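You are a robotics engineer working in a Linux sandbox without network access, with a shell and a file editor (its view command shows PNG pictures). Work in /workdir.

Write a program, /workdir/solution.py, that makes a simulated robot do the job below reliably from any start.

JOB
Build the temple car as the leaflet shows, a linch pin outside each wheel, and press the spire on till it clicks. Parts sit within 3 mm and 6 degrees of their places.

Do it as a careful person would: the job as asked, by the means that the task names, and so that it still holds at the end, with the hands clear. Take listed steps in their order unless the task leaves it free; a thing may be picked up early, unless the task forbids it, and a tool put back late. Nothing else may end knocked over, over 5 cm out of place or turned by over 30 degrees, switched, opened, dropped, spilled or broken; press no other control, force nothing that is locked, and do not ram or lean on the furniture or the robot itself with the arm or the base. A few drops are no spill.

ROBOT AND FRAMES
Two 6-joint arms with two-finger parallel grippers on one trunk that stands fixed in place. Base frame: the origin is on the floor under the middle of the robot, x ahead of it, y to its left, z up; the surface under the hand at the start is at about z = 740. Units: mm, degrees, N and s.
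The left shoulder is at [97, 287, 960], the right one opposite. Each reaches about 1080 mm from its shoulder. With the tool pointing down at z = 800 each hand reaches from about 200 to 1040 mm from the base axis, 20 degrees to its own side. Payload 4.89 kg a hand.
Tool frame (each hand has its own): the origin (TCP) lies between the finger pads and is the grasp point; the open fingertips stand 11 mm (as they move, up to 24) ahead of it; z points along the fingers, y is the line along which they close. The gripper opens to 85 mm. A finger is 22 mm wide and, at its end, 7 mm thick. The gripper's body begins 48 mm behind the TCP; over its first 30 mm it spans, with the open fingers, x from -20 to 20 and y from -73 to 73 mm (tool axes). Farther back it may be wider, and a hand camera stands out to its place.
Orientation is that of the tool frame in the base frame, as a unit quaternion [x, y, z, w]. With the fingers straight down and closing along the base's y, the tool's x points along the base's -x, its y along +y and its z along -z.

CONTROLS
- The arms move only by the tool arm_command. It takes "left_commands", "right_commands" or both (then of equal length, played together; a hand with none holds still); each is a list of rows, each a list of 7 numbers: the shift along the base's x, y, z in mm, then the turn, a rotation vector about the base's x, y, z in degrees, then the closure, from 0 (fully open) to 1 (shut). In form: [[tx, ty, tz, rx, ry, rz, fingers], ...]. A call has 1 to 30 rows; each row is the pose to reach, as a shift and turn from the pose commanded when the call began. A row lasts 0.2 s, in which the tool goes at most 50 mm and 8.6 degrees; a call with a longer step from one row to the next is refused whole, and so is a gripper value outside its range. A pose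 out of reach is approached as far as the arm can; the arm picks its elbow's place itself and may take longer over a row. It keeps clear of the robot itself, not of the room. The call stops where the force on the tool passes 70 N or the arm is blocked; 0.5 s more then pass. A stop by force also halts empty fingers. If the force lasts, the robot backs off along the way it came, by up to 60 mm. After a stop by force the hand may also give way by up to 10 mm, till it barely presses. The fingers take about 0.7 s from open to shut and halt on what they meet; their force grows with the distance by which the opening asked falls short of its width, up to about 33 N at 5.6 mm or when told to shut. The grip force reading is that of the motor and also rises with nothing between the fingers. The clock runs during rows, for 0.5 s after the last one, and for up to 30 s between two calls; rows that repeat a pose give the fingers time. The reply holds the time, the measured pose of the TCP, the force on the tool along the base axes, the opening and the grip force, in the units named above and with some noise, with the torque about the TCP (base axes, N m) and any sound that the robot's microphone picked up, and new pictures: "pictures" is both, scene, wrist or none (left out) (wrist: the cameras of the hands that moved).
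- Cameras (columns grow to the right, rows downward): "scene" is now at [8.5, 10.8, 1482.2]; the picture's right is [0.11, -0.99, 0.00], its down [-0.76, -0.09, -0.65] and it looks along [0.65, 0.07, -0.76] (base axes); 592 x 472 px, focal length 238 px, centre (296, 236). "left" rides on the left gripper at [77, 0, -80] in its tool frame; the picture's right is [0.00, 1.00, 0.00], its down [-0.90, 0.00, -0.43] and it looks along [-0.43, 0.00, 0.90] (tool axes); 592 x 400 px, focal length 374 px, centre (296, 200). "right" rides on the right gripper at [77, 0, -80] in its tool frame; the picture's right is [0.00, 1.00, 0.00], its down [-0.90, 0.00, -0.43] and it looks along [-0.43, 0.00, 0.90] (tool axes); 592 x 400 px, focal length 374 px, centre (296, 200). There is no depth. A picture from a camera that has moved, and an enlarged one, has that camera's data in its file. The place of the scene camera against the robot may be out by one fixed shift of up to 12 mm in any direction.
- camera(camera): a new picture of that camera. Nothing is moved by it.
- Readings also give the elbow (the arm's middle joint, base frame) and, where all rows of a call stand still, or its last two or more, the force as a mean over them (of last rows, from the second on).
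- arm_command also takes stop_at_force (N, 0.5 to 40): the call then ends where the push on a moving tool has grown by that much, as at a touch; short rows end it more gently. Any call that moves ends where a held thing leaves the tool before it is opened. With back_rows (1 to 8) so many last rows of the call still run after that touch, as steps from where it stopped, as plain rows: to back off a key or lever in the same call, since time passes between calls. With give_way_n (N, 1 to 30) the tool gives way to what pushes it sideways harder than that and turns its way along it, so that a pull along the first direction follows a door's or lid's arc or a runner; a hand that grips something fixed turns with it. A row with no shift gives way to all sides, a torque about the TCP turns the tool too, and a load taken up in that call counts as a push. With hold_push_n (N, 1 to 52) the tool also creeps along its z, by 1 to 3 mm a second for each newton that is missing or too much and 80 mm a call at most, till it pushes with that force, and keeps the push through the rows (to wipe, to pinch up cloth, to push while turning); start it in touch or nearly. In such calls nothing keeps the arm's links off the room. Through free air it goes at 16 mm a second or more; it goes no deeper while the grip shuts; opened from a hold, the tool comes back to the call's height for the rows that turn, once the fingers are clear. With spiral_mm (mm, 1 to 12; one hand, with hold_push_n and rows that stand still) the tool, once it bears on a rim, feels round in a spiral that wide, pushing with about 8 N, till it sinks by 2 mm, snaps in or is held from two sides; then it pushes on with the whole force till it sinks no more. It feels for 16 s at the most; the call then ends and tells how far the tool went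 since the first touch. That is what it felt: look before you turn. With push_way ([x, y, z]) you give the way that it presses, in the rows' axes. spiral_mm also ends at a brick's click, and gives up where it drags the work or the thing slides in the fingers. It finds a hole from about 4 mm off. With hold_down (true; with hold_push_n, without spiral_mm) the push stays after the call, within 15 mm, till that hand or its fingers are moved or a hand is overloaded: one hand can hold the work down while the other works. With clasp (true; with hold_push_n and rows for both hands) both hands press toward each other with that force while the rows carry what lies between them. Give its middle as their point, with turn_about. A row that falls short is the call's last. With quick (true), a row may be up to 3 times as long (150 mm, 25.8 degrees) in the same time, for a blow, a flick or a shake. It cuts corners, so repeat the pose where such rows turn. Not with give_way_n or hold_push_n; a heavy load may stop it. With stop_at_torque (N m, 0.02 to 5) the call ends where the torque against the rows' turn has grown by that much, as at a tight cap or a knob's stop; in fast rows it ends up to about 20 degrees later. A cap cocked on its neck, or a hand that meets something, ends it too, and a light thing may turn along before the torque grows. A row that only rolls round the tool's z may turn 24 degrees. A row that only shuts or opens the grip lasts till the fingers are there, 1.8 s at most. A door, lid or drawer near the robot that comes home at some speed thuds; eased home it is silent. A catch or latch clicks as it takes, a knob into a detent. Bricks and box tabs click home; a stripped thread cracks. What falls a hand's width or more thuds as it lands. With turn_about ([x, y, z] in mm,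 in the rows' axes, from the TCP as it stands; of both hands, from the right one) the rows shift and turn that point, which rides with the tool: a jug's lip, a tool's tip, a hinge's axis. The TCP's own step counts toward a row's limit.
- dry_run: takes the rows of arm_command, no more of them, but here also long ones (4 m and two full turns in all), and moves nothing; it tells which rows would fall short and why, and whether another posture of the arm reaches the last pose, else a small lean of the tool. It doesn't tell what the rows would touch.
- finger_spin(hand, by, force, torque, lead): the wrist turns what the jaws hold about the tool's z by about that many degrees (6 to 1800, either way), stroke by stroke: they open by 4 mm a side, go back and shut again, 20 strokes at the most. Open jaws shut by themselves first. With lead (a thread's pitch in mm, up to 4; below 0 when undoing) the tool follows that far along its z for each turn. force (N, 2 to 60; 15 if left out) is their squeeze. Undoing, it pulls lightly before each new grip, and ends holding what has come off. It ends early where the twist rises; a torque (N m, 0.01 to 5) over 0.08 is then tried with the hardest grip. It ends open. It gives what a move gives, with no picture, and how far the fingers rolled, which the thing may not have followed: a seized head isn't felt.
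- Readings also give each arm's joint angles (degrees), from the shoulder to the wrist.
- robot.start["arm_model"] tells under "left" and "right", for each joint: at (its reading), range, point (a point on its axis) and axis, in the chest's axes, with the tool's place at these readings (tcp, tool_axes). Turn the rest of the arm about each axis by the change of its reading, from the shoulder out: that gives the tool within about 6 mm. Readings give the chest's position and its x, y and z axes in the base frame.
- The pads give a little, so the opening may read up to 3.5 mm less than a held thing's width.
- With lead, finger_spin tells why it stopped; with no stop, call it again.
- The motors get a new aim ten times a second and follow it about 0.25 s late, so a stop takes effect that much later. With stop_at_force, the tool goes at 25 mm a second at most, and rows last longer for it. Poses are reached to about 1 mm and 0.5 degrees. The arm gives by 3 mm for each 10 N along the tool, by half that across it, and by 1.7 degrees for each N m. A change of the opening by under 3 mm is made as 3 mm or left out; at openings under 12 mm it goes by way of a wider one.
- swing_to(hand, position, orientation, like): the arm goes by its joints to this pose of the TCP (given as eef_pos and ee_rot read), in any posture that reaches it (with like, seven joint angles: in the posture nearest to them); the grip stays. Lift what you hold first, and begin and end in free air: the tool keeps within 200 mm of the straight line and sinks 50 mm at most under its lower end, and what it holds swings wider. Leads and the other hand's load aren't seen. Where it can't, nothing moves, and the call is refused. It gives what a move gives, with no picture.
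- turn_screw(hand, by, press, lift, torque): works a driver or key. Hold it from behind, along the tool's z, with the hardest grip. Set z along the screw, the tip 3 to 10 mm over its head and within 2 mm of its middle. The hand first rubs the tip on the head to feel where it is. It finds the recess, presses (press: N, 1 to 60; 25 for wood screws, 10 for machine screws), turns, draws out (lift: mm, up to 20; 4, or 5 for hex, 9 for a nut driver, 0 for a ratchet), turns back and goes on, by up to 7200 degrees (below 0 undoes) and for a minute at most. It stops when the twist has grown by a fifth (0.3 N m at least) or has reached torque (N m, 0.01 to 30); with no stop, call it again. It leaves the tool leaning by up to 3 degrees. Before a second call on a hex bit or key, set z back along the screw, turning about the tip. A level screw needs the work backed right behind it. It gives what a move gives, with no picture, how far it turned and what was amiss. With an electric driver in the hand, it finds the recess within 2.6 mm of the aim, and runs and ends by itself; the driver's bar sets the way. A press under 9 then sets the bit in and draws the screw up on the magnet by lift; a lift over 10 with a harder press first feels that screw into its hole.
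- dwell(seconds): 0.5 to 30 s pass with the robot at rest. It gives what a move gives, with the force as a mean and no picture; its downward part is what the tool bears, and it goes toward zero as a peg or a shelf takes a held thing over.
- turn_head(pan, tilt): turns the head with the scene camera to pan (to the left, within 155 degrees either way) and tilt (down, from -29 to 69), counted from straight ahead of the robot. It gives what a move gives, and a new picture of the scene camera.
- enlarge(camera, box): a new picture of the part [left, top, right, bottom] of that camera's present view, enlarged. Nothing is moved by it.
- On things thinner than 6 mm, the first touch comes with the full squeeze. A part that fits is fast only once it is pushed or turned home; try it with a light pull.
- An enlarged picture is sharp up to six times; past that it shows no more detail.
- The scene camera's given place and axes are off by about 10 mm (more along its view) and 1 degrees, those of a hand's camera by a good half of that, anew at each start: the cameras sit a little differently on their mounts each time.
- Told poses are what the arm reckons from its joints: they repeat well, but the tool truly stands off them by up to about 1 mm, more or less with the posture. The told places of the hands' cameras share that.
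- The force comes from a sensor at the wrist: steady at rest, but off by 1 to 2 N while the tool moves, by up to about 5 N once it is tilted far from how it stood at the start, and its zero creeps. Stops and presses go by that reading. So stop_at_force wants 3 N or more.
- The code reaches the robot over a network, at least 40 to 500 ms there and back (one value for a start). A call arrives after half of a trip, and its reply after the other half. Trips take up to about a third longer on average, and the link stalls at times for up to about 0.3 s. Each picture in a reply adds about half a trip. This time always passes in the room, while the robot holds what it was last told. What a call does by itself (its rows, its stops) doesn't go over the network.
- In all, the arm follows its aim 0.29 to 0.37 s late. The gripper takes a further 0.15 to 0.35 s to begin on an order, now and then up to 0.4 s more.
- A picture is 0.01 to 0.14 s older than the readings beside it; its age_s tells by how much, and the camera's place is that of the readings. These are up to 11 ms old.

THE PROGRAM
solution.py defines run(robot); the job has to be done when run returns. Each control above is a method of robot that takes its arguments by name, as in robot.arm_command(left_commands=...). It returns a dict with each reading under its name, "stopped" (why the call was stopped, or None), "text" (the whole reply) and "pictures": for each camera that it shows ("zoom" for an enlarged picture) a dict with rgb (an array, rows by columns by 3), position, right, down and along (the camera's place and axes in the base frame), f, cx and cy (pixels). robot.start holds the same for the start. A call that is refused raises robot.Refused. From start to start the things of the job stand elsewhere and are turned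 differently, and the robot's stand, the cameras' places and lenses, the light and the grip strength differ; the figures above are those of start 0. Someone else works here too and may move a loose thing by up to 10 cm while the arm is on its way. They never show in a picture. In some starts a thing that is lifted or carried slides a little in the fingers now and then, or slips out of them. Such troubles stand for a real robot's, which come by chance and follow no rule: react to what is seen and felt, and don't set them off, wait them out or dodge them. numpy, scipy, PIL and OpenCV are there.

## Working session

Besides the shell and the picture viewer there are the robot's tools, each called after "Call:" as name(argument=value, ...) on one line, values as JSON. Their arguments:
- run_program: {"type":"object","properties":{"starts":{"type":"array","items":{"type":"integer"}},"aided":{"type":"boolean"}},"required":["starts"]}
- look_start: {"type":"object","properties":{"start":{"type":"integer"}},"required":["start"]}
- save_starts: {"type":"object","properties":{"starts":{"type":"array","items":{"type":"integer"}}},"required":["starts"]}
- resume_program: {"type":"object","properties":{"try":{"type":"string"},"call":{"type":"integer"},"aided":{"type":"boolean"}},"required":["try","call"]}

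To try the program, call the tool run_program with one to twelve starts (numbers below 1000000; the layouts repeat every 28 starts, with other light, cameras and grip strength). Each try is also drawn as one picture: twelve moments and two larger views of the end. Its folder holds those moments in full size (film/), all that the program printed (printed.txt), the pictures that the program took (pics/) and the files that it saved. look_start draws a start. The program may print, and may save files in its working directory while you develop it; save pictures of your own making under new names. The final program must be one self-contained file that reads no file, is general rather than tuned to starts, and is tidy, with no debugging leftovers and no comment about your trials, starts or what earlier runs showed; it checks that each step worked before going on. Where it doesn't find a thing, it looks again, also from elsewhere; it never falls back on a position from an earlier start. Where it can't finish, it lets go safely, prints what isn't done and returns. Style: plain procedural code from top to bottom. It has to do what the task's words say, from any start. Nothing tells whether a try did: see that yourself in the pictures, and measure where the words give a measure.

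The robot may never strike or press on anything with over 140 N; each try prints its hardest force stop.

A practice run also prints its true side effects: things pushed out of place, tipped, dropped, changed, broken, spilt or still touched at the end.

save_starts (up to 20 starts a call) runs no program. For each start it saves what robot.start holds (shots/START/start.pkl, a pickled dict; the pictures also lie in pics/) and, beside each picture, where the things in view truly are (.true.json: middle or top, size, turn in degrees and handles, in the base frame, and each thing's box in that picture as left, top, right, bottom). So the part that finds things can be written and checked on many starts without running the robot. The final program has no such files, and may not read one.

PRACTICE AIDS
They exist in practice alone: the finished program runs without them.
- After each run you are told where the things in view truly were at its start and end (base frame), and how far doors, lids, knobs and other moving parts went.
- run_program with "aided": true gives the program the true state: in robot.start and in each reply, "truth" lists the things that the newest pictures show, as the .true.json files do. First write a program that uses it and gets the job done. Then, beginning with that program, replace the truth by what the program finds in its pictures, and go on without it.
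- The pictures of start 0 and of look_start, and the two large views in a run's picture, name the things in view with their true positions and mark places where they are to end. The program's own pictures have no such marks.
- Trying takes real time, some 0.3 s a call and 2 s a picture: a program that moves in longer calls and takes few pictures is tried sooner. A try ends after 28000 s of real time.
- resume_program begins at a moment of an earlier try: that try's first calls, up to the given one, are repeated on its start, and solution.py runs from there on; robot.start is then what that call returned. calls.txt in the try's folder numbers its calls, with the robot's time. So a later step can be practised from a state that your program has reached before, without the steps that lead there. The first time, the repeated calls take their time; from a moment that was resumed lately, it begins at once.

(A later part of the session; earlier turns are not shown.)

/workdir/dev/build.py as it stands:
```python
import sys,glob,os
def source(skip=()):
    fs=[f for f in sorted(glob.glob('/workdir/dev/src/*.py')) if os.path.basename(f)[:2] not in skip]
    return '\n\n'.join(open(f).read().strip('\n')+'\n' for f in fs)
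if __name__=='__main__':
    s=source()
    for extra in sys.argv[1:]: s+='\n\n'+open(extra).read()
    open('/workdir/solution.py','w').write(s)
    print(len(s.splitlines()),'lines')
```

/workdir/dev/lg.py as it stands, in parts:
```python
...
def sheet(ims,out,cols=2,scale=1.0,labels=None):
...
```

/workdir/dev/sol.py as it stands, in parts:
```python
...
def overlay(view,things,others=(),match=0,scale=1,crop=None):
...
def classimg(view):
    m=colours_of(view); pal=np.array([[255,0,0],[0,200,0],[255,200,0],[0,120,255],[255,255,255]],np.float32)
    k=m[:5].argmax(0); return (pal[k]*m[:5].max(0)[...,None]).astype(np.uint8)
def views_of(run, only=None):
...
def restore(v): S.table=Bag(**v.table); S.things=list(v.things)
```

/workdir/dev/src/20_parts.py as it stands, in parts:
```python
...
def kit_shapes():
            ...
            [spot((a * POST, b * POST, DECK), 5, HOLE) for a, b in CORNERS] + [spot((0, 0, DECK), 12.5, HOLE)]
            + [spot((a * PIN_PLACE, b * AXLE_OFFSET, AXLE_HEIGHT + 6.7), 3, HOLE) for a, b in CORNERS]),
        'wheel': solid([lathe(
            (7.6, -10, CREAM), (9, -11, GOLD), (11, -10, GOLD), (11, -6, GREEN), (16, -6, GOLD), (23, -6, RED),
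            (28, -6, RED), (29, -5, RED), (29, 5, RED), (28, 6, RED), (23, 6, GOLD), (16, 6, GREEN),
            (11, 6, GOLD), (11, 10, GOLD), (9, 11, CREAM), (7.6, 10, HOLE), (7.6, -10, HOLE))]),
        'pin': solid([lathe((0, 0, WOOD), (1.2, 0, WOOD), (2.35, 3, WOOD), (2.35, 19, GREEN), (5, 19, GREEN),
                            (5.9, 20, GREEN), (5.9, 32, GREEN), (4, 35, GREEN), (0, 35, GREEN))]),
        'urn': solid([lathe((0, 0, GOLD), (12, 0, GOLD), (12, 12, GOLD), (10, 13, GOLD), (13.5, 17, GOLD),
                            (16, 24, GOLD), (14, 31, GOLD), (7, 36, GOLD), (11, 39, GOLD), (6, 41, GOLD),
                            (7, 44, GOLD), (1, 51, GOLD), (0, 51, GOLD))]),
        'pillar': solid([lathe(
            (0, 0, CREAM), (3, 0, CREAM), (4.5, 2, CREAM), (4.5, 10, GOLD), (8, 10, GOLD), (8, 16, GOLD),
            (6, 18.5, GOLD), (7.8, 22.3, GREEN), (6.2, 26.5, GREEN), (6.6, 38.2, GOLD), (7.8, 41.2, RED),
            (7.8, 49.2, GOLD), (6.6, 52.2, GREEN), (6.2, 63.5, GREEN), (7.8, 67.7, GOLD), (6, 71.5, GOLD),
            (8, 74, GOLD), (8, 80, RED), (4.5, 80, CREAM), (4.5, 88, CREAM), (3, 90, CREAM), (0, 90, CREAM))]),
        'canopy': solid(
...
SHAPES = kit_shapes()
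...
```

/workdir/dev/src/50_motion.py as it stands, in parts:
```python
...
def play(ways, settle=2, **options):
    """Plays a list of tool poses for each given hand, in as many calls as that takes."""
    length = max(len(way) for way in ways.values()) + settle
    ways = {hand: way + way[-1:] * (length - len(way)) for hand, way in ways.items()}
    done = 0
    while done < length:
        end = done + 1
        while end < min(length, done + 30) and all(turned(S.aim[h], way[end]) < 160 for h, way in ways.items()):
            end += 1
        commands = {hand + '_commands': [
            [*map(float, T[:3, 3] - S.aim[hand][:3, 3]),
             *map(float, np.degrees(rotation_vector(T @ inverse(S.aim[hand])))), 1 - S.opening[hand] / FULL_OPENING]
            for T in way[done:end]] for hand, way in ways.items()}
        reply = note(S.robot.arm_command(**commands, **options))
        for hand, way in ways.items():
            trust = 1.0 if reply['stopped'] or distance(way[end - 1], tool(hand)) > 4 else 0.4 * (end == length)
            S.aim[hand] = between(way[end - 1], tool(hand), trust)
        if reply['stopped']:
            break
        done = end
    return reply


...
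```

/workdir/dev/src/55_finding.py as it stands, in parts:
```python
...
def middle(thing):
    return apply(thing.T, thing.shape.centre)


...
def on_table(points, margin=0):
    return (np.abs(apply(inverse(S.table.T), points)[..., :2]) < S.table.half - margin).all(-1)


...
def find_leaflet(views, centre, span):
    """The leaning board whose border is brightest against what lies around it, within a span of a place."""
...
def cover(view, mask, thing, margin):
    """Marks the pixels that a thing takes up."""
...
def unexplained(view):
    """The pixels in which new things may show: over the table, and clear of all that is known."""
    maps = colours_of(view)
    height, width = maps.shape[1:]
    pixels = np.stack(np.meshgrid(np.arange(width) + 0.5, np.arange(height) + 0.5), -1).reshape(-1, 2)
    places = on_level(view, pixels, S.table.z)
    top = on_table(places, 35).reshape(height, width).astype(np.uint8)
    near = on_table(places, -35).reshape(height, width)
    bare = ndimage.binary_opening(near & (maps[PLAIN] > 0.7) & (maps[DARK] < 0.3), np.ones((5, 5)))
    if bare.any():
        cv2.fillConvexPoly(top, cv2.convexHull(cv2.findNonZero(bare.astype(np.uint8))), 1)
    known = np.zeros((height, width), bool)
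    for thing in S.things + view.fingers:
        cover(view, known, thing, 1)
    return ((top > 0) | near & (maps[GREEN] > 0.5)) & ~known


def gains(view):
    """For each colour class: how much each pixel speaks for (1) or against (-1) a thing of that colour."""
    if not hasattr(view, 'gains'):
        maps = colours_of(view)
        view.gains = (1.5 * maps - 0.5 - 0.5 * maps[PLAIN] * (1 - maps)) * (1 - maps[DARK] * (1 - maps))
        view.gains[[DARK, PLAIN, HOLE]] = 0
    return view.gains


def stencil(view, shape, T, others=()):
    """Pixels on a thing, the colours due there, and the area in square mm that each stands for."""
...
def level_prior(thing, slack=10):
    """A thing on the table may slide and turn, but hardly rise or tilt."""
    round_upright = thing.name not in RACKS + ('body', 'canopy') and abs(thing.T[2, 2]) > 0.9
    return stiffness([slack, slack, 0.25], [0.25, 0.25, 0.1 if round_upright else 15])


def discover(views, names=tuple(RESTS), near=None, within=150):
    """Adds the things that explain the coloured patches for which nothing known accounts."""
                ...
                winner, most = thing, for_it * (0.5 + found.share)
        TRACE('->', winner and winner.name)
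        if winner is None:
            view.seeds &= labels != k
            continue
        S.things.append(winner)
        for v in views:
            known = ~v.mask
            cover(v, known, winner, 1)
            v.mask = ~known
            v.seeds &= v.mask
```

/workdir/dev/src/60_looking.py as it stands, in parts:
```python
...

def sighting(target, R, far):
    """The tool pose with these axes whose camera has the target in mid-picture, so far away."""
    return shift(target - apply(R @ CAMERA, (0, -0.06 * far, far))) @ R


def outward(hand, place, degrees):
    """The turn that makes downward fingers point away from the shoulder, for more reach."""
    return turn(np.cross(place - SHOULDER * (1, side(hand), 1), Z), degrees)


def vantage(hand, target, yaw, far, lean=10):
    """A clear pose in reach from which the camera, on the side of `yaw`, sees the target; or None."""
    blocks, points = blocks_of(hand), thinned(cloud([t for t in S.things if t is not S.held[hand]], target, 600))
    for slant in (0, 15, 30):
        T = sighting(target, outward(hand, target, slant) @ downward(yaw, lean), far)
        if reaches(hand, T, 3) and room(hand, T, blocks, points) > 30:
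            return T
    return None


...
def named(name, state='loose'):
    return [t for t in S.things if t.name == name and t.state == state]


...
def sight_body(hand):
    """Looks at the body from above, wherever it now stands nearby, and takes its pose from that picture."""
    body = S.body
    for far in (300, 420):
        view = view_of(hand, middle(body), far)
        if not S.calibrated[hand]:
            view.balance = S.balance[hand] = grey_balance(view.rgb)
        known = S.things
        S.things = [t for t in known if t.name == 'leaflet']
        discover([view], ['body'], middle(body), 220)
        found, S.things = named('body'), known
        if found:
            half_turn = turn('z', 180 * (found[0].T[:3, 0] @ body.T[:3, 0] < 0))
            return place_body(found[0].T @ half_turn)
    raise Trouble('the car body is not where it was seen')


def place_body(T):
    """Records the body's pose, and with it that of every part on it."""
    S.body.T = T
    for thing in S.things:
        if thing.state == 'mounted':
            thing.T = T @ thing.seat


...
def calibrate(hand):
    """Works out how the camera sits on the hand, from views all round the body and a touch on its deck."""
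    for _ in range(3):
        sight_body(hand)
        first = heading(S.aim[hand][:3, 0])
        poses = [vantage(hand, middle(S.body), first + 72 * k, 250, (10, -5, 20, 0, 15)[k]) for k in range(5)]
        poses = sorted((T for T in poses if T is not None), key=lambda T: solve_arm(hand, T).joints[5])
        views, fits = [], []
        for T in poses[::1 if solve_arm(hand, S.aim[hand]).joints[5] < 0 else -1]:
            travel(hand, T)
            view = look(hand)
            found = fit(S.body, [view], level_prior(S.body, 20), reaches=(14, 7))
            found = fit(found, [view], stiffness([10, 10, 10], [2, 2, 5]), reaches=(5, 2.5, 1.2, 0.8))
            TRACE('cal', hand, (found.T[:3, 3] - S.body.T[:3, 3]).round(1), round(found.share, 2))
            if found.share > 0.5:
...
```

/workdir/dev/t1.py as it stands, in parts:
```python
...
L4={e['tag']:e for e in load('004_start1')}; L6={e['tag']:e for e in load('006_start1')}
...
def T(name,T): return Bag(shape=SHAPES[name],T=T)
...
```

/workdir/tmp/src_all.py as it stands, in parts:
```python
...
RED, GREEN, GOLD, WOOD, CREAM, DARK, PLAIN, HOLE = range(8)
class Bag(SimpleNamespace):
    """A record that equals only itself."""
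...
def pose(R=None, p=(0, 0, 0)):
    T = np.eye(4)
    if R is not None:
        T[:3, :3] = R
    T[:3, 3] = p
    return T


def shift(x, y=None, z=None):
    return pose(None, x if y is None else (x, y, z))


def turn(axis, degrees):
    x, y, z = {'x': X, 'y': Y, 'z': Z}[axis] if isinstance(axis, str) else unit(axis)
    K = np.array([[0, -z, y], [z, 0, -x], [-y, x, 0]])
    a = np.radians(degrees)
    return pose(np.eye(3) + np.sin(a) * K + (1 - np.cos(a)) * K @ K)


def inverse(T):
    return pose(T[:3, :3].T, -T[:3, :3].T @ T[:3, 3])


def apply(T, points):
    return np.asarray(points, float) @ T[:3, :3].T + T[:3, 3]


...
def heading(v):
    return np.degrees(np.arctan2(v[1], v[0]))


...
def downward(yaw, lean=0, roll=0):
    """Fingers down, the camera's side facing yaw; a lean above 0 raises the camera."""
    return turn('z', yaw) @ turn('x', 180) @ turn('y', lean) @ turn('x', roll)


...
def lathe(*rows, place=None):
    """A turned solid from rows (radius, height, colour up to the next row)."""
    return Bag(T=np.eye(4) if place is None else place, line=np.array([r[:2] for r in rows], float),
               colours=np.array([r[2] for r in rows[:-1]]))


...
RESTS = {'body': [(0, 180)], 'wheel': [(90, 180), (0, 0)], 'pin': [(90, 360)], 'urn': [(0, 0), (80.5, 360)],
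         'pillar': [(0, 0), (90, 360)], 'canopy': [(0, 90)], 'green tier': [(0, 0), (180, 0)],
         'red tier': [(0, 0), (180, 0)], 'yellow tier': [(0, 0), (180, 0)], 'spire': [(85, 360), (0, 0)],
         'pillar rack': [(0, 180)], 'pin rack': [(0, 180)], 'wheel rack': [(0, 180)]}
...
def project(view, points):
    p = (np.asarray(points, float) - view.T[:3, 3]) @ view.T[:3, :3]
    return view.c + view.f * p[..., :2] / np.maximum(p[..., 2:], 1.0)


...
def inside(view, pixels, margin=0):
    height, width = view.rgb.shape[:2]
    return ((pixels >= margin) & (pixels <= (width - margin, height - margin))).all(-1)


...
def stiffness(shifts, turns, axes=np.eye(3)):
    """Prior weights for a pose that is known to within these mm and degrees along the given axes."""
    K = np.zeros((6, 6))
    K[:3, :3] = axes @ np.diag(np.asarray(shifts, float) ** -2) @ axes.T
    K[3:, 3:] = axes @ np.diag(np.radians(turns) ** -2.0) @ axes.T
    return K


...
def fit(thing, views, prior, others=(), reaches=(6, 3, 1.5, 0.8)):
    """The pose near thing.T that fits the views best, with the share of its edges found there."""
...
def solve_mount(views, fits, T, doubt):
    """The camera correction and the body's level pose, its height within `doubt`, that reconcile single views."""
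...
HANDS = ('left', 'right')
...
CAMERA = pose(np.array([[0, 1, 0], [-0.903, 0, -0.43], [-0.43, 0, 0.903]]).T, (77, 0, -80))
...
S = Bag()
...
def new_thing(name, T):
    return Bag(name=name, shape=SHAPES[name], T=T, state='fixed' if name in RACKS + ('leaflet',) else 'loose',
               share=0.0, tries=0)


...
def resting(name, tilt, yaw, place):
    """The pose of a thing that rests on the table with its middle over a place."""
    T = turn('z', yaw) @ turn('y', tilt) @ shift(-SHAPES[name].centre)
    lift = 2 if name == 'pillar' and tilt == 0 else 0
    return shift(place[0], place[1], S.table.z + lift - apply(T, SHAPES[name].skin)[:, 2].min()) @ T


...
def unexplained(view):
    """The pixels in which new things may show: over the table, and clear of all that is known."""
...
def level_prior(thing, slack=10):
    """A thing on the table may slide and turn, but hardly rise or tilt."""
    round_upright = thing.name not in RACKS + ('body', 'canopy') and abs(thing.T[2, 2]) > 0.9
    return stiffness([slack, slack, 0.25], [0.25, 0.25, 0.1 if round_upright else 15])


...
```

```bash
cd /workdir/runs; cat 008_start2/log.txt | tail -8; cat 008_start2/calls.txt; grep -E "cal |fix|deck|stop|leaflet|end" 008_start1/log.txt | cut -c1-190; grep -hE "fix|deck" 008_start{6,8,10,12}/log.txt | cut -c1-170;  sed -n '/survey/,$p' 008_start1/log.txt | tr '\n' ';'
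```

```text
    return self._answer()
           ~~~~~~~~~~~~^^
Refused: -0.0011737089201877549 is not a number from 0 to 1

   0.0 c1 v-1 end 0.09
   6.2 c3 v0 leaflet [905.  40. 740.] 4.5 7.7
  17.5 c7 v2 cal left [-3.3 -3.5  1.2] 0.98
  21.4 c9 v3 cal left [-3.1 -1.   0.5] 0.92
  25.1 c11 v4 cal left [-0.2  0.4  0.9] 0.99
  28.8 c13 v5 cal left [ 1.7 -2.1  1.1] 1.0
  32.5 c15 v6 cal left [ 0.1 -4.1  1.6] 0.98
  38.3 c18 v6    stop: stopped in row 7 (left hand): the force on the tool changed by as much as was asked; the c {'left': [0.3, -0.2, -0.1]}
  40.3 c18 v6 deck left True -0.41 [ 0.3 -0.2 -0.1]
  41.5 c19 v6 fix left [ 0.87 -0.8   1.73] [ 0.09 -0.65 -0.08] [669.17  11.57 740.2 ] [0.35 0.64 0.16 0.07 0.39]
  54.9 c24 v8 cal right [6.1 4.2 2.9] 1.0
  58.6 c26 v9 cal right [-0.7 -0.2  2. ] 1.0
  62.3 c28 v10 cal right [ 1.5 -8.3 -0.2] 0.92
  66.2 c30 v11 cal right [ 8.6 -7.   3.3] 0.99
  71.5 c33 v11    stop: stopped in row 8 (right hand): the force on the tool changed by as much as was asked; the  {'right': [0.0, -0.3, 0.4]}
  73.8 c33 v11 deck right True -0.61 [ 0.  -0.3  0.4]
  75.0 c34 v11 fix right [-3.84  4.99  6.13] [ 0.03  0.41 -0.63] [669.31  10.97 740.56] [0.32 0.07 0.54 0.21]
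  92.5 c39 v19 leaflet [873.  40. 740.] 4.5 16.0
  leaflet [952.  46. 871.] tilt 31 0.00 
  92.5 c39 v19 end 166.0
  40.2 c18 v6 deck right True -0.16 [0.5 0.4 0.9]
  41.4 c19 v6 fix right [ 2.75 -0.92 -2.99] [ 0.2  -0.64  0.45] [840.46 -93.9  739.22] [0.25 0.3  0.53 0.17 0.28]
  74.3 c33 v11 deck left True 2.0 [ 0.3 -0.2  0.9]
  75.5 c34 v11 fix left [ 0.48  2.84 -3.79] [ 0.12  0.22 -0.77] [840.75 -93.64 739.12] [0.13 0.61 0.19 0.52]
  38.2 c18 v6 deck right True -0.21 [ 0.1 -0.2  1.1]
  39.3 c19 v6 fix right [5.4  2.48 0.18] [-0.1   0.54 -0.09] [779.84 -57.53 740.06] [0.4  0.18 0.22 0.5  0.22]
  70.0 c33 v11 deck left True 0.71 [0.2 0.1 0.1]
  71.1 c34 v11 fix left [2.53 4.07 1.37] [ 0.01  0.31 -0.18] [779.43 -57.5  740.87] [0.3  0.34 0.31 0.34]
  40.8 c18 v6 deck right True -0.27 [-0.1 -0.2  0.7]
  42.0 c19 v6 fix right [ 2.84  0.22 -3.77] [ 0.1   0.24 -0.47] [709.71 -21.01 739.75] [0.36 0.03 0.29 0.53 0.26]
  74.1 c33 v11 deck left True 0.41 [0.1 0.2 0.2]
  75.3 c34 v11 fix left [ 2.33  2.1  -5.08] [ 0.05 -0.49 -0.34] [709.56 -20.8  739.67] [0.44 0.38 0.13 0.35]
  40.6 c18 v6 deck right True 0.41 [0.3 0.  0.9]
  41.9 c19 v6 fix right [0.61 4.93 6.33] [ 0.36 -0.22 -0.93] [ 707.62 -108.44  740.33] [0.37 0.14 0.4  0.44 0.37]
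  75.6 c33 v11 deck left True -0.13 [ 0.4 -0.4  0.8]
  76.9 c34 v11 fix left [ 0.66 -5.16  3.53] [ 0.03  0.74 -0.87] [ 707.56 -108.33  740.19] [0.49 0.31 0.21 0.32]
  92.5 c39 v19 survey ;  leaflet [952.  46. 871.] tilt 31 0.00 ;  body [669.  11. 780.] tilt 1 0.64 ;  canopy [803. 410. 797.] tilt 0 0.98 ;  pin rack [932. 707. 751.] tilt 0 0.38 ;  red tier [ 438. -320.  752.] tilt 0 0.45 ;  green tier [ 611. -426.  752.] tilt 0 0.90 ;  wheel [491.  51. 769.] tilt 90 0.79 ;  red tier [439. 240. 752.] tilt 0 0.38 ;  wheel [697. 189. 769.] tilt 90 0.81 ;  pin rack [ 553. -284.  751.] tilt 0 0.49 ;  pillar rack [560. 277. 746.] tilt 0 0.87 ;  red tier [846. 714. 752.] tilt 180 0.50 ;  red tier [554. 480. 752.] tilt 0 0.98 ;  pin rack [750. 206. 751.] tilt 0 0.83 ;  wheel [ 540. -132.  769.] tilt 90 0.90 ;  pin rack [ 751. -206.  751.] tilt 0 0.64 ;  yellow tier [ 846. -365.  752.] tilt 0 0.62 ;  wheel [656. 377. 769.] tilt 90 0.69 ;  urn [819. 171. 766.] tilt 0 0.91 ;  wheel rack [ 535. -200.  744.] tilt 0 0.60 ;  wheel rack [535. 200. 744.] tilt 0 0.41 ;  wheel rack [ 637. -199.  744.] tilt 0 0.44 ;  spire [ 697. -152.  753.] tilt 85 0.56 ;  wheel rack [636. 200. 744.] tilt 0 0.51 ;  pin rack [ 567. -280.  751.] tilt 0 0.41 ;  pillar [590. 280. 787.] tilt 0 1.00 ;  pillar [530. 281. 787.] tilt 0 0.79 ;  pin [ 631. -106.  746.] tilt 90 0.94 ;  pin [824.   4. 746.] tilt 90 0.94 ;  pin [ 651. -283.  746.] tilt 90 0.43 ;  pin [494. 135. 746.] tilt 90 0.99 ;  pillar [ 531. -281.  787.] tilt 0 0.51;  92.5 c39 v19 end 166.0;cat: 008_start2/calls.txt: No such file or directory
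```

```bash
cd /workdir/dev; sed -i "s/1 - S.opening\[hand\] \/ FULL_OPENING\]/max(0.0, 1 - S.opening[hand] \/ FULL_OPENING)]/" src/50_motion.py
cat > t6.py <<'EOF'
from sol import *
V=views_of('008_start1'); sv=V[-8:]; restore(sv[0])
ims=[]
for v in sv[:6]:
    m=unexplained(v); im=v.rgb.copy(); e=cv2.morphologyEx(m.astype(np.uint8),cv2.MORPH_GRADIENT,np.ones((2,2)))>0; im[e]=(0,255,255)
    ims.append(im)
ims[1]=classimg(sv[3]); ims[4]=classimg(sv[5])
sheet(ims,'../tmp/a.png',cols=2)
EOF
python3 t6.py
```

```text
(no output)
```

View /workdir/tmp/a.png

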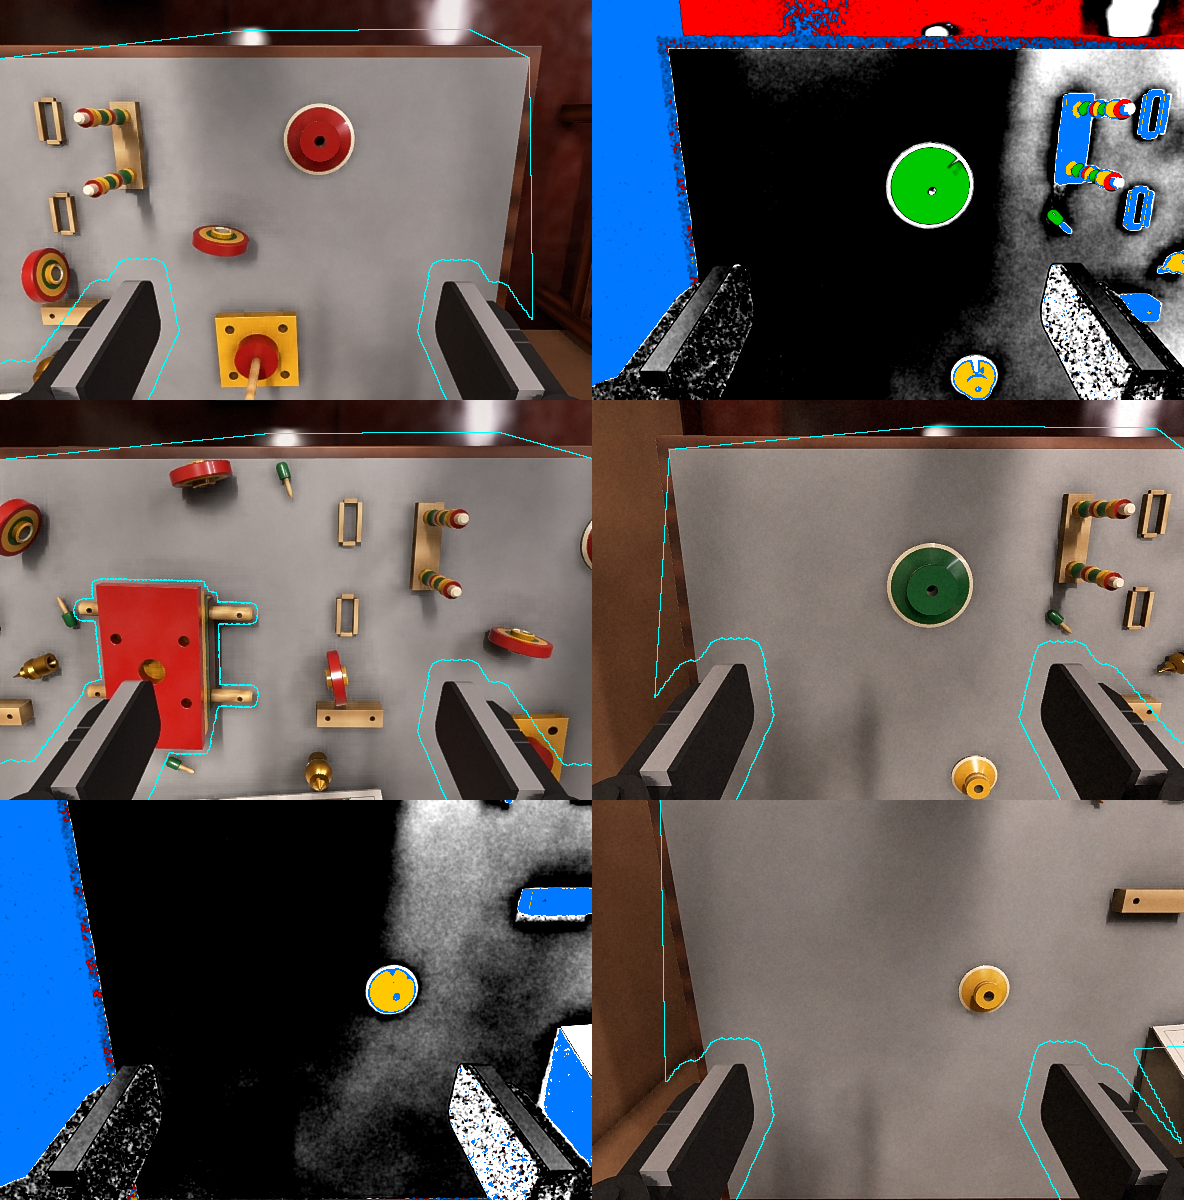

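```bash
cd /workdir/dev; python3 - <<'EOF'
p='src/55_finding.py'; s=open(p).read()
a=s.index("    top = on_table(places, 35)"); b=s.index("def gains(")
s=s[:a]+'''    known = np.zeros((height, width), bool)
    for thing in S.things + view.fingers:
        cover(view, known, thing, 0.5)
    for leaflet in named('leaflet', 'fixed'):
        behind = apply(inverse(leaflet.T), places).reshape(height, width, 3)
        known |= (behind[..., 0] > 0) & (np.abs(behind[..., 1]) < 228)
    top = on_table(places, 45).reshape(height, width).astype(np.uint8)
    near = on_table(places, -45).reshape(height, width)
    labels = ndimage.label(ndimage.binary_opening(near & ~known & (maps[PLAIN] > 0.7), np.ones((5, 5))))[0]
    bare = (np.bincount(labels.ravel()) > 0.04 * labels.size)[labels] & (labels > 0)
    if bare.any():
        cv2.fillConvexPoly(top, cv2.convexHull(cv2.findNonZero(bare.astype(np.uint8))), 1)
    return ((top > 0) | near & (maps[GREEN] > 0.5) & (maps[DARK] < 0.9)) & ~known


'''+s[b:]
s=s.replace("cover(v, known, winner, 1)","cover(v, known, winner, 0.5)")
open(p,'w').write(s)
EOF
cat > t7.py <<'EOF'
from sol import *
import sol,sys,time
NM={'car wheel':'wheel','linch pin':'pin','car pillar':'pillar','little brass urn':'urn','car canopy':'canopy','green roof tier':'green tier','red roof tier':'red tier','yellow roof tier':'yellow tier','brass spire':'spire','car body':'body'}
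def truth_of(V):
    out=[]
    for v in V:
        t=v.truth; t=t['things'] if isinstance(t,dict) else t
        for e in t or []:
            if e['name'] in NM and not any(n==NM[e['name']] and np.linalg.norm(c-e['centre'])<5 for n,c in out): out.append((NM[e['name']],np.array(e['centre'])))
    P=np.array([c for n,c in out if n=='pillar']); x0=P[:,0].min(); y0=(P[:,1].min()+P[:,1].max())/2
    for s in (1,-1): out+=[('pillar rack',np.array([x0+30,y0+s*280,746])),('pin rack',np.array([x0+220,y0+s*205,750])),('wheel rack',np.array([x0+5,y0+s*200,744])),('wheel rack',np.array([x0+105,y0+s*200,744]))]
    return out
if __name__=='__main__':
  verbose='-v' in sys.argv
  for run in [a for a in sys.argv[1:] if a[0]!='-']:
    V=views_of(run); k=[i for i,v in enumerate(V) if 'survey' in v.caller][:8]; sv=[V[i] for i in k]; restore(sv[0]); tr=truth_of(V[:k[-1]+1])
    if verbose: sol.TRACE=print
    t0=time.time(); S.things[0]=find_leaflet(sv,S.things[0].T[:3,3],40); discover(sv,[n for n in RESTS if n!='body'])
    found=S.things[1:]; errs=[]; miss=[]; sh=[]
    for n,c in tr:
        m=[t for t in found if t.name==n and np.linalg.norm(middle(t)-c)<10]
        if m: found.remove(m[0]); errs.append(np.linalg.norm((middle(m[0])-c)[:2])); sh.append((round(m[0].share,2),n))
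        else: miss.append((n,c.tolist()))
    print(run,'%.0fs'%(time.time()-t0),len(errs),'maxerr %.1f'%max(errs),sorted(sh)[1:4],'MISS',miss,'EXTRA',[(t.name,middle(t).round().tolist(),round(t.share,2)) for t in found],flush=True)
EOF
(python3 t7.py 008_start1 008_start6 008_start8 > ../tmp/o1.txt &  python3 t7.py 008_start10 008_start12 > ../tmp/o2.txt; wait); cat ../tmp/o1.txt ../tmp/o2.txt
```

```text
008_start1 19s 24 maxerr 4.1 [(0.41, 'wheel rack'), (0.43, 'pin'), (0.44, 'wheel rack')] MISS [('pillar', [590.0, -280.0, 787.0]), ('pillar rack', [560.0, -280.0, 746.0])] EXTRA [('pin rack', [553.0, -284.0, 751.0], 0.49), ('spire', [697.0, -152.0, 753.0], 0.56), ('pin rack', [567.0, -280.0, 751.0], 0.41)]
008_start6 20s 23 maxerr 6.7 [(0.36, 'wheel rack'), (0.41, 'wheel rack'), (0.42, 'wheel rack')] MISS [('pillar', [680.0, 180.0, 787.0]), ('pillar', [740.0, 180.0, 787.0]), ('urn', [652.0, -42.0, 765.0])] EXTRA [('pillar rack', [1311.0, -701.0, 745.0], 0.5), ('spire', [847.0, -404.0, 752.0], 0.71)]
008_start8 19s 22 maxerr 5.3 [(0.36, 'wheel rack'), (0.62, 'wheel rack'), (0.67, 'pillar rack')] MISS [('pin', [653.0, 36.0, 746.0]), ('urn', [655.0, -44.0, 765.0]), ('wheel rack', [635.0, -250.0, 744.0])] EXTRA [('yellow tier', [783.0, -316.0, 753.0], 1.0), ('spire', [660.0, -46.0, 763.0], 0.67), ('spire', [765.0, -498.0, 753.0], 0.53)]
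008_start10 20s 22 maxerr 2.9 [(0.38, 'wheel rack'), (0.47, 'wheel rack'), (0.53, 'wheel rack')] MISS [('pillar', [530.0, 230.0, 787.0]), ('pillar', [530.0, -330.0, 787.0]), ('pillar rack', [560.0, 230.0, 746.0]), ('pillar rack', [560.0, -330.0, 746.0])] EXTRA [('pin rack', [552.0, 226.0, 750.0], 0.4), ('pin rack', [553.0, -329.0, 750.0], 0.46), ('spire', [701.0, -265.0, 752.0], 0.96), ('wheel rack', [579.0, 227.0, 744.0], 0.47)]
008_start12 27s 15 maxerr 6.0 [(0.38, 'wheel'), (0.44, 'green tier'), (0.45, 'red tier')] MISS [('pin', [784.0, 89.0, 746.0]), ('pillar', [530.0, 180.0, 787.0]), ('pin', [539.0, 21.0, 746.0]), ('pillar', [590.0, 180.0, 787.0]), ('pin', [764.0, -245.0, 746.0]), ('pillar', [530.0, -380.0, 787.0]), ('pin', [584.0, -455.0, 746.0]), ('pillar', [590.0, -380.0, 787.0]), ('pillar rack', [560.0, 180.0, 746.0]), ('pin rack', [750.0, 105.0, 750.0]), ('wheel rack', [535.0, -300.0, 744.0])] EXTRA [('pillar rack', [755.0, 117.0, 746.0], 0.4), ('pillar rack', [560.0, 190.0, 746.0], 0.44), ('spire', [710.0, -544.0, 753.0], 0.47)]
```

```bash
cd /workdir/dev; python3 t7.py -v 008_start12 | head -70 | cut -c1-100; cat > t6.py <<'EOF'
from sol import *
ims=[]
for run,k in (('008_start12',2),('008_start12',3),('008_start8',2)):
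    V=views_of(run); sv=V[-8:]; restore(sv[0]); v=sv[k]
    m=unexplained(v); im=v.rgb.copy(); e=cv2.morphologyEx(m.astype(np.uint8),cv2.MORPH_GRADIENT,np.ones((2,2)))>0; im[e]=(0,255,255)
    ims+=[im,classimg(v)]
sheet(ims,'../tmp/a.png',cols=2)
EOF
python3 t6.py
```

```text
leaflet [853. -76. 740.] 8.25 14.9
canopy 1.0 [708. 282. 796.] score 9184 for 26271 of 33735 share 0.6 311
-> canopy
pillar rack 1.0 [561. 191. 746.] score 3212 for 1940 of 6947 share 0.45 38
pin rack 1.0 [553. 193. 751.] score 2489 for 1038 of 6099 share 0.44 52
-> None
green tier 1.0 [ 785. -408.  752.] score 6744 for 14487 of 22890 share 0.28 114
green tier -1.0 [ 784. -412.  752.] score 3857 for 7545 of 24594 share 0.1 61
-> None
green tier 1.0 [ 777. -408.  752.] score 6357 for 14063 of 22730 share 0.44 112
green tier -1.0 [ 780. -424.  752.] score 3735 for 4354 of 24518 share 0.07 58
-> green tier
pillar rack 1.0 [ 557. -379.  746.] score 2888 for 4821 of 6758 share 0.5 54
pin rack 1.0 [ 550. -381.  751.] score 2492 for 4164 of 6060 share 0.42 65
-> pillar rack
wheel 0.0 [731.  22. 769.] score 3001 for 1416 of 6981 share 0.08 65
-> None
red tier 1.0 [536. 251. 752.] score 4602 for 7142 of 10007 share 0.45 58
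red tier -1.0 [540. 243. 752.] score 2845 for 3778 of 11051 share 0.16 38
-> red tier
pillar rack 1.0 [755. 117. 746.] score 3418 for 8075 of 14758 share 0.4 208
pin rack 1.0 [758. 112. 751.] score 3402 for 6844 of 13667 share 0.32 151
wheel rack 1.0 [762.  91. 744.] score 1896 for 3435 of 6094 share 0.16 156
-> pillar rack
pillar rack 1.0 [ 746. -297.  746.] score 2946 for 3969 of 10061 share 0.21 126
pin rack 1.0 [ 747. -298.  751.] score 2944 for 4086 of 8749 share 0.18 96
-> None
wheel 0.0 [ 641. -322.  769.] score 2053 for 2017 of 4391 share 0.55 29
-> wheel
wheel 0.0 [599.  29. 769.] score 2075 for 2731 of 4366 share 0.51 35
urn 0.2 [604.  28. 756.] score 1057 for 420 of 3138 share 0.15 34
-> wheel
pillar rack 1.0 [560. 190. 746.] score 2379 for 2108 of 6967 share 0.44 41
pin rack 1.0 [550. 179. 751.] score 2003 for 3000 of 6301 share 0.16 56
-> pillar rack
yellow tier 1.0 [ 666. -451.  752.] score 2338 for 4649 of 9718 share 0.21 99
yellow tier -1.0 [ 665. -439.  752.] score 1876 for 2119 of 9660 share 0.0 33
urn 0.2 [ 667. -444.  756.] score 1573 for 3331 of 5146 share 0.24 46
urn 1.0 [ 664. -441.  766.] score 1283 for 2363 of 3992 share 0.25 16
-> None
pin rack 1.0 [ 753. -303.  751.] score 2386 for 6613 of 8624 share 0.7 124
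pillar rack 1.0 [ 756. -301.  746.] score 2298 for 5841 of 9944 share 0.49 119
-> pin rack
yellow tier 1.0 [ 666. -458.  752.] score 2223 for 4535 of 9860 share 0.22 113
yellow tier -1.0 [ 664. -443.  752.] score 1733 for 3128 of 9702 share 0.0 33
urn 0.2 [ 674. -443.  756.] score 1581 for 2830 of 6605 share 0.0 0
urn 1.0 [ 676. -448.  766.] score 1560 for 2453 of 5309 share 0.0 25
-> None
yellow tier 1.0 [ 659. -450.  752.] score 2005 for 4714 of 8777 share 0.67 94
yellow tier -1.0 [ 659. -448.  752.] score 1150 for 3631 of 8982 share 0.42 38
urn 0.2 [ 646. -452.  756.] score 1118 for 732 of 3020 share 0.39 31
-> yellow tier
urn 1.0 [ 541. -171.  766.] score 1285 for 1160 of 2708 share 1.0 16
urn 0.2 [ 547. -172.  756.] score 1279 for 1287 of 3135 share 0.0 29
spire 0.1 [ 543. -165.  753.] score 1209 for 1333 of 2160 share 0.31 26
spire 1.0 [ 547. -177.  763.] score 1045 for 1340 of 1713 share 0.0 0
-> urn
wheel rack 1.0 [639. 103. 744.] score 1383 for 1602 of 3831 share 0.46 127
pillar rack 1.0 [624.  92. 746.] score 809 for -2058 of 7495 share 0.1 41
pin rack 1.0 [639.  92. 751.] score 770 for -1705 of 5906 share 0.17 65
-> wheel rack
wheel 0.0 [742.  27. 769.] score 1019 for 824 of 6275 share 0.23 57
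-> None
wheel 0.0 [740.  29. 769.] score 955 for 2058 of 6506 share 0.23 61
-> None
spire 0.1 [ 699. -528.  753.] score 972 for 1160 of 2971 share 0.25 141
spire 1.0 [ 704. -528.  763.] score 958 for 994 of 2408 share 0.33 24
urn 0.2 [ 712. -541.  756.] score 856 for 720 of 4149 share 0.15 102
urn 1.0 [ 703. -530.  766.] score 759 for 815 of 3459 share 0.35 46
-> None
```

View /workdir/tmp/a.png

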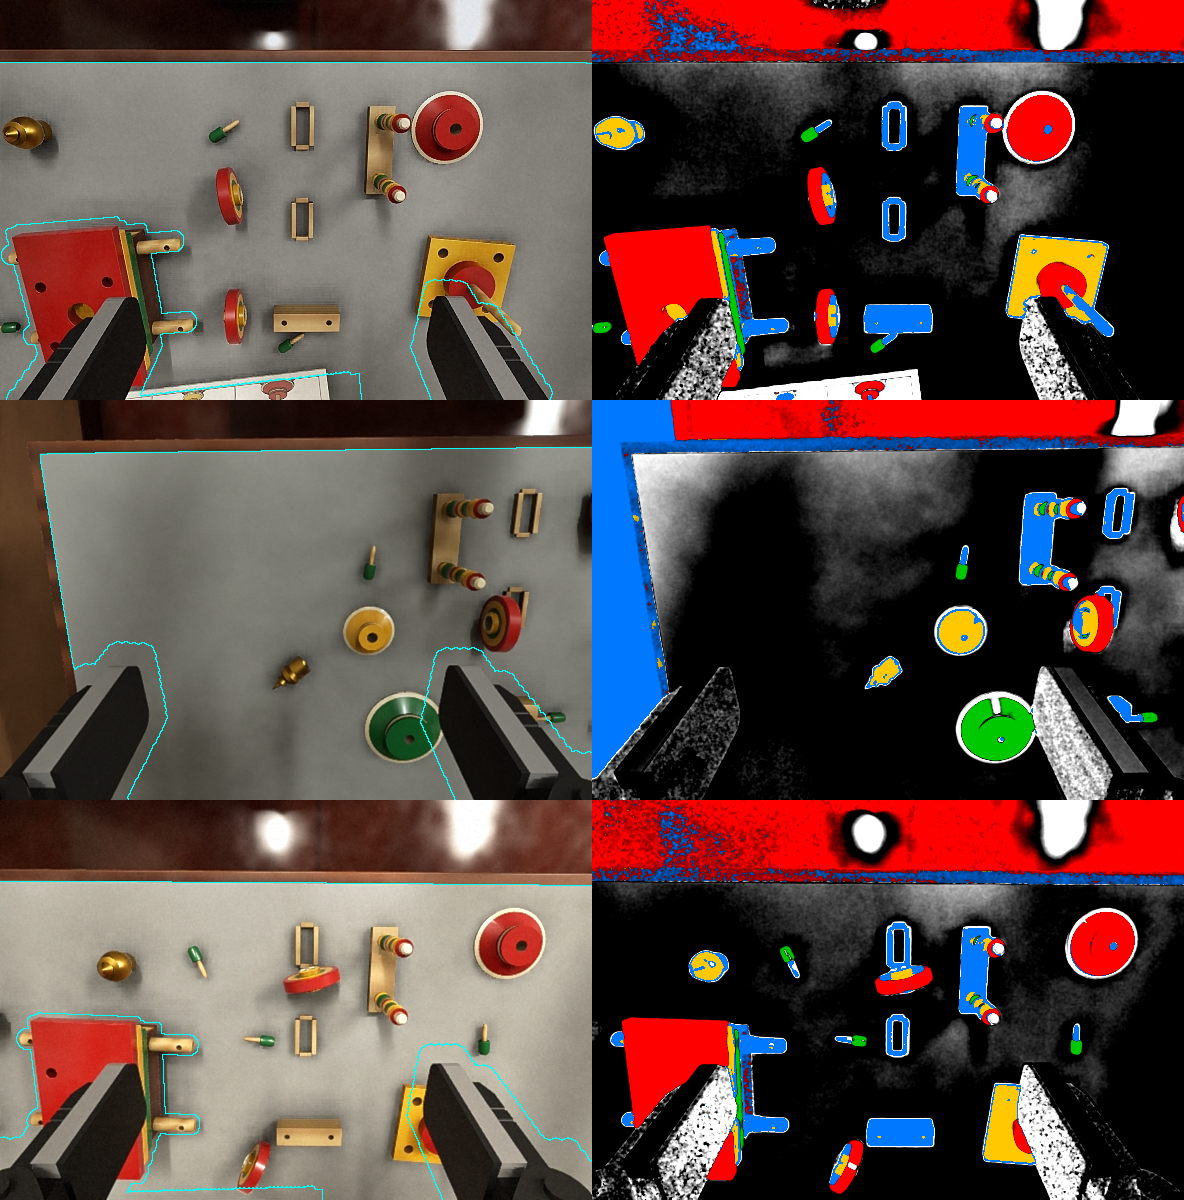

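```bash
cd /workdir/dev; cat > t8.py <<'EOF'
from t7 import *
np.set_printoptions(precision=1,suppress=True,linewidth=200)
for run in sys.argv[1:]:
    V=views_of(run); sv=V[-8:]; restore(sv[0]); tr=truth_of(V)
    for v in sv:
        out=[]
        for n,c in tr:
            if n.endswith('tier') or n=='body':
                t=new_thing(n,resting(n,0,0,c)) if n!='body' else S.things[1]
                if not inside(v,project(v,c),25): continue
                f=fit(t,[v],level_prior(t,30),reaches=(14,7,3,1.5))
                if f.share>.5: out.append((n[:3],project(v,c).round().tolist(),(middle(f)-c)[:2].round(1).tolist()))
        print(v.hand,v.T[:3,3],out)
EOF
python3 t8.py 008_start12 008_start8
```

```text
left [ 520.7  399.4 1136.9] [('red', [143.0, 124.0], [4.4, 1.0])]
right [ 531.2 -219.9 1136.4] [('bod', [403.0, 287.0], [-0.1, 4.6]), ('gre', [132.0, 331.0], [6.3, 4.6]), ('yel', [80.0, 231.0], [7.5, 2.5])]
left [ 520.6   89.3 1136.9] [('bod', [98.0, 290.0], [5.3, 0.1]), ('red', [449.0, 130.0], [-1.0, 0.8])]
right [ 529.5 -529.9 1136.1] [('gre', [401.0, 333.0], [-0.3, 6.4]), ('yel', [367.0, 234.0], [0.1, 3.6])]
left [ 711.3   90.1 1136.5] [('bod', [71.0, 58.0], [5.3, -0.3])]
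right [ 721.6 -530.2 1136.5] [('gre', [419.0, 131.0], [-1.9, 0.2])]
left [ 710.6  400.6 1136.2] []
right [ 721.3 -219.6 1137.3] [('bod', [424.0, 53.0], [-1.2, -1.0]), ('gre', [115.0, 127.0], [5.8, -0.2])]
left [ 600.2  447.  1141.6] [('red', [214.0, 143.0], [0.4, -0.3])]
right [ 598.4 -169.1 1142.1] [('bod', [399.0, 288.0], [0.2, 0.7])]
left [ 600.   137.6 1141.3] [('bod', [109.0, 286.0], [0.9, 17.4]), ('red', [514.0, 145.0], [0.2, -0.1])]
right [ 598.8 -480.6 1142.4] [('gre', [328.0, 356.0], [1.1, -0.3])]
left [ 749.6  137.3 1141.2] [('bod', [81.0, 64.0], [-0.5, -0.4])]
right [ 789.1 -479.2 1141.7] [('gre', [333.0, 162.0], [0.9, -0.5])]
left [ 789.8  447.3 1141.5] []
right [ 767.8 -169.7 1142.3] [('bod', [415.0, 63.0], [-0.1, 0.6]), ('gre', [43.0, 163.0], [0.9, -0.0])]
```

```bash
cd /workdir/dev; python3 - <<'EOF'
p='src/55_finding.py'; s=open(p).read()
s=s.replace("return stiffness([slack, slack, 0.25], [0.25, 0.25, 0.1 if round_upright else 15])","return stiffness([slack, slack, 0.01], [0.003, 0.003, 0.1 if round_upright else 15])")
open(p,'w').write(s)
p='src/60_looking.py'; s=open(p).read()
s=s.replace('''def sighting(target, R, far):
    """The tool pose with these axes whose camera has the target in mid-picture, so far away."""
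    return shift(target - apply(R @ CAMERA, (0, -0.06 * far, far))) @ R


''','')
s=s.replace("def vantage(hand, target, yaw, far, lean=10):","def vantage(hand, target, yaw, far, lean=10, aside=0):")
s=s.replace("        T = sighting(target, outward(hand, target, slant) @ downward(yaw, lean), far)\n","        R = outward(hand, target, slant) @ downward(yaw, lean)\n        T = shift(target - apply(R @ CAMERA, (aside, -0.06 * far - abs(aside) / 3, far))) @ R\n")
s=s.replace('''        poses = [vantage(hand, middle(S.body), first + 72 * k, 250, (10, -5, 20, 0, 15)[k]) for k in range(5)]
''','''        poses = [vantage(hand, middle(S.body), first + 60 * k, 270, (15, 0, 10)[k % 3], (80, -80)[k % 2])
                 for k in range(6)]
''')
s=s.replace("return place_body(found[0].T @ half_turn)","return place_body(levelled(found[0].T @ half_turn))")
s=s.replace('''def place_body(T):''','''def levelled(T):
    return pose(turn('z', heading(T[:3, 0]))[:3, :3], T[:3, 3])


def place_body(T):''')
open(p,'w').write(s)
EOF
cat > t9.py <<'EOF'
from t1 import *
from lg import rect
ims=[]
for tag,e in list(L4.items())+list(L6.items()):
    if 'urn' in tag or 'spire' in tag: print(tag,end=' ')
v=V(L4['urnz']); t=T('urn',shift(818,171,740)); f=fit(t,[v],stiffness([9,9,.01],[.003,.003,.1])); ims.append(overlay(v,[f],crop=(600,500))); print(f.share)
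v=V(L4['spirez']); t=T('spire',shift(696,-151,752)@turn('z',-69)@turn('y',85)@shift(0,0,-23)); f=fit(t,[v],stiffness([9,9,.01],[.003,.003,9])); ims.append(overlay(v,[f],crop=(600,500))); print(f.share)
for tag in [k for k in L6 if 'urn' in k]: ims.append(V(L6[tag]).rgb)
sheet(ims[:6],'../tmp/a.png',cols=3,scale=.8)
EOF
python3 t9.py
```

```text
spire spirez urn urnz spire_own spire_90_0 spire_0_0 spire_-180_0 urn_own urn_0_0 urn_0_25 0.7426470588235294
0.9047619047619048
```

View /workdir/tmp/a.png

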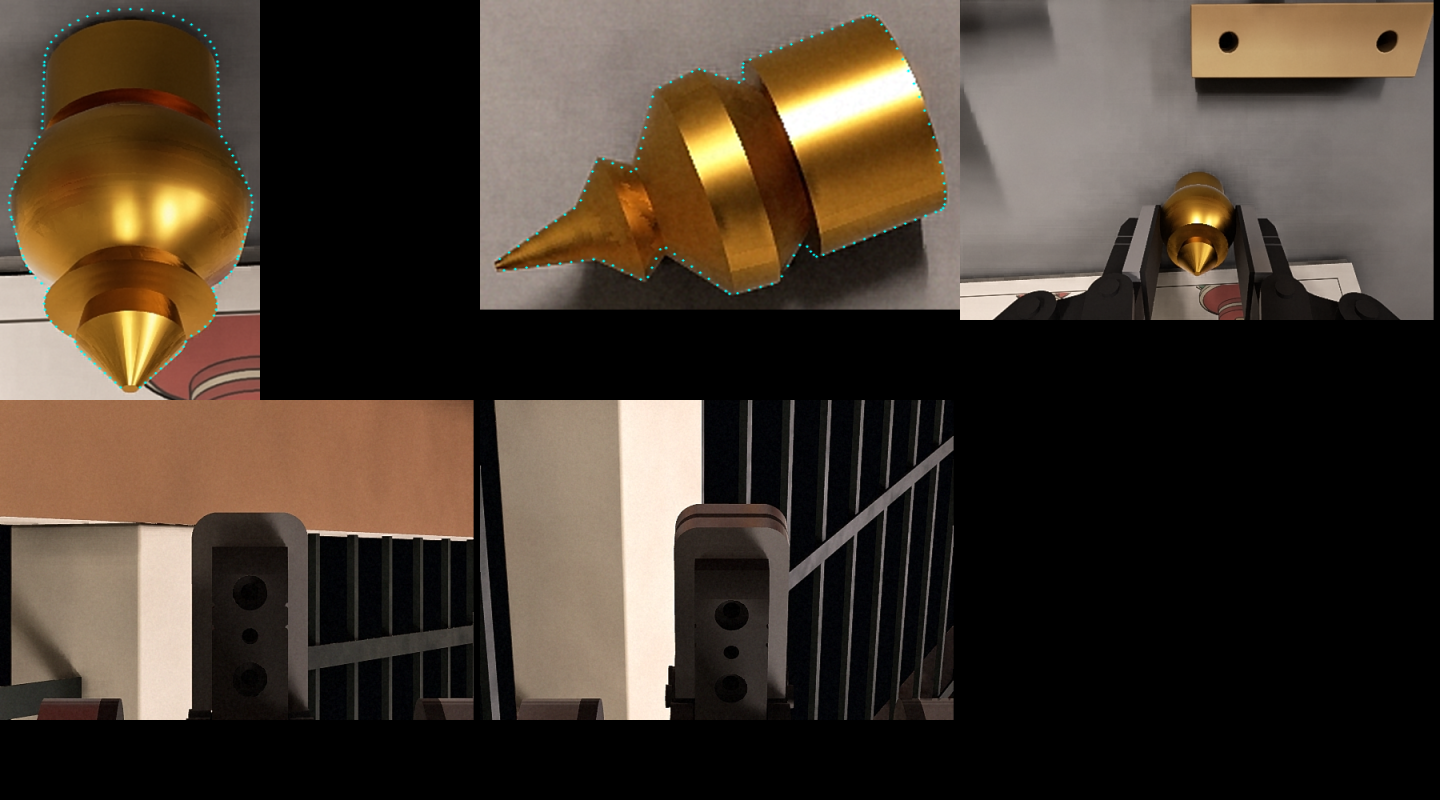

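```bash
cd /workdir/dev; python3 - <<'EOF'
p='src/20_parts.py'; s=open(p).read()
s=s.replace("lathe((0, 0, GOLD), (12, 0, GOLD), (12, 12, GOLD), (10, 13, GOLD),","lathe((0, 0, GOLD), (9.5, 0, GOLD), (11.7, 2, GOLD), (11.7, 12, GOLD), (10, 13, GOLD),")
open(p,'w').write(s)
p='t7.py'; s=open(p).read()
s=s.replace("if __name__=='__main__':",'''def recal(V,sv):
    B=levelled(sv[0].things[1].T); B[2,3]=sv[0].table['z']
    for h in HANDS:
        vs=[v for v in V if v.hand==h and v.caller[-3]=='calibrate']; fs=[]
        for v in vs:
            v.T=v.told@inverse([u for u in sv if u.hand==h][0].told)@[u for u in sv if u.hand==h][0].T
            fs.append(fit(Bag(shape=SHAPES['body'],T=B),[v],stiffness([10,10,10],[2,2,5])))
        fix,body=solve_mount(vs,fs,B,.1)
        for v in sv:
            if v.hand==h: v.T=v.told@fix
    S.things[1].T=body
if __name__=='__main__':''').replace("    if verbose: sol.TRACE=print","    if run<'009': recal(V,sv)\n    if verbose: sol.TRACE=print")
open(p,'w').write(s)
EOF
(python3 t7.py 008_start1 008_start6 008_start8 > ../tmp/o1.txt &  python3 t7.py 008_start10 008_start12 > ../tmp/o2.txt; wait); cat ../tmp/o1.txt ../tmp/o2.txt
```

```text
008_start1 19s 24 maxerr 8.3 [(0.39, 'wheel rack'), (0.51, 'pillar'), (0.55, 'pillar')] MISS [('pillar', [590.0, 280.0, 787.0]), ('wheel rack', [535.0, 200.0, 744.0])] EXTRA [('spire', [697.0, -151.0, 753.0], 0.71)]
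008_start6 20s 23 maxerr 2.7 [(0.46, 'wheel rack'), (0.5, 'wheel rack'), (0.54, 'wheel rack')] MISS [('pillar', [680.0, 180.0, 787.0]), ('urn', [652.0, -42.0, 765.0]), ('wheel rack', [685.0, 100.0, 744.0])] EXTRA [('pillar rack', [1312.0, -699.0, 745.0], 0.5), ('spire', [838.0, -402.0, 762.0], 0.5)]
008_start8 19s 22 maxerr 4.4 [(0.5, 'wheel rack'), (0.55, 'wheel rack'), (0.59, 'pillar rack')] MISS [('pin', [653.0, 36.0, 746.0]), ('urn', [655.0, -44.0, 765.0]), ('wheel rack', [635.0, -250.0, 744.0])] EXTRA [('yellow tier', [783.0, -316.0, 752.0], 0.97), ('spire', [660.0, -46.0, 763.0], 0.67), ('spire', [765.0, -498.0, 753.0], 0.52)]
008_start10 19s 24 maxerr 3.7 [(0.43, 'wheel rack'), (0.46, 'wheel rack'), (0.47, 'wheel rack')] MISS [('pillar', [530.0, 230.0, 787.0]), ('pin', [529.0, -77.0, 746.0])] EXTRA [('spire', [701.0, -265.0, 753.0], 0.95)]
008_start12 20s 23 maxerr 6.5 [(0.42, 'pillar'), (0.44, 'wheel rack'), (0.56, 'pillar rack')] MISS [('pin', [584.0, -455.0, 746.0]), ('pillar', [590.0, -380.0, 787.0]), ('wheel rack', [635.0, -300.0, 744.0])] EXTRA [('spire', [700.0, -535.0, 763.0], 0.5)]
```

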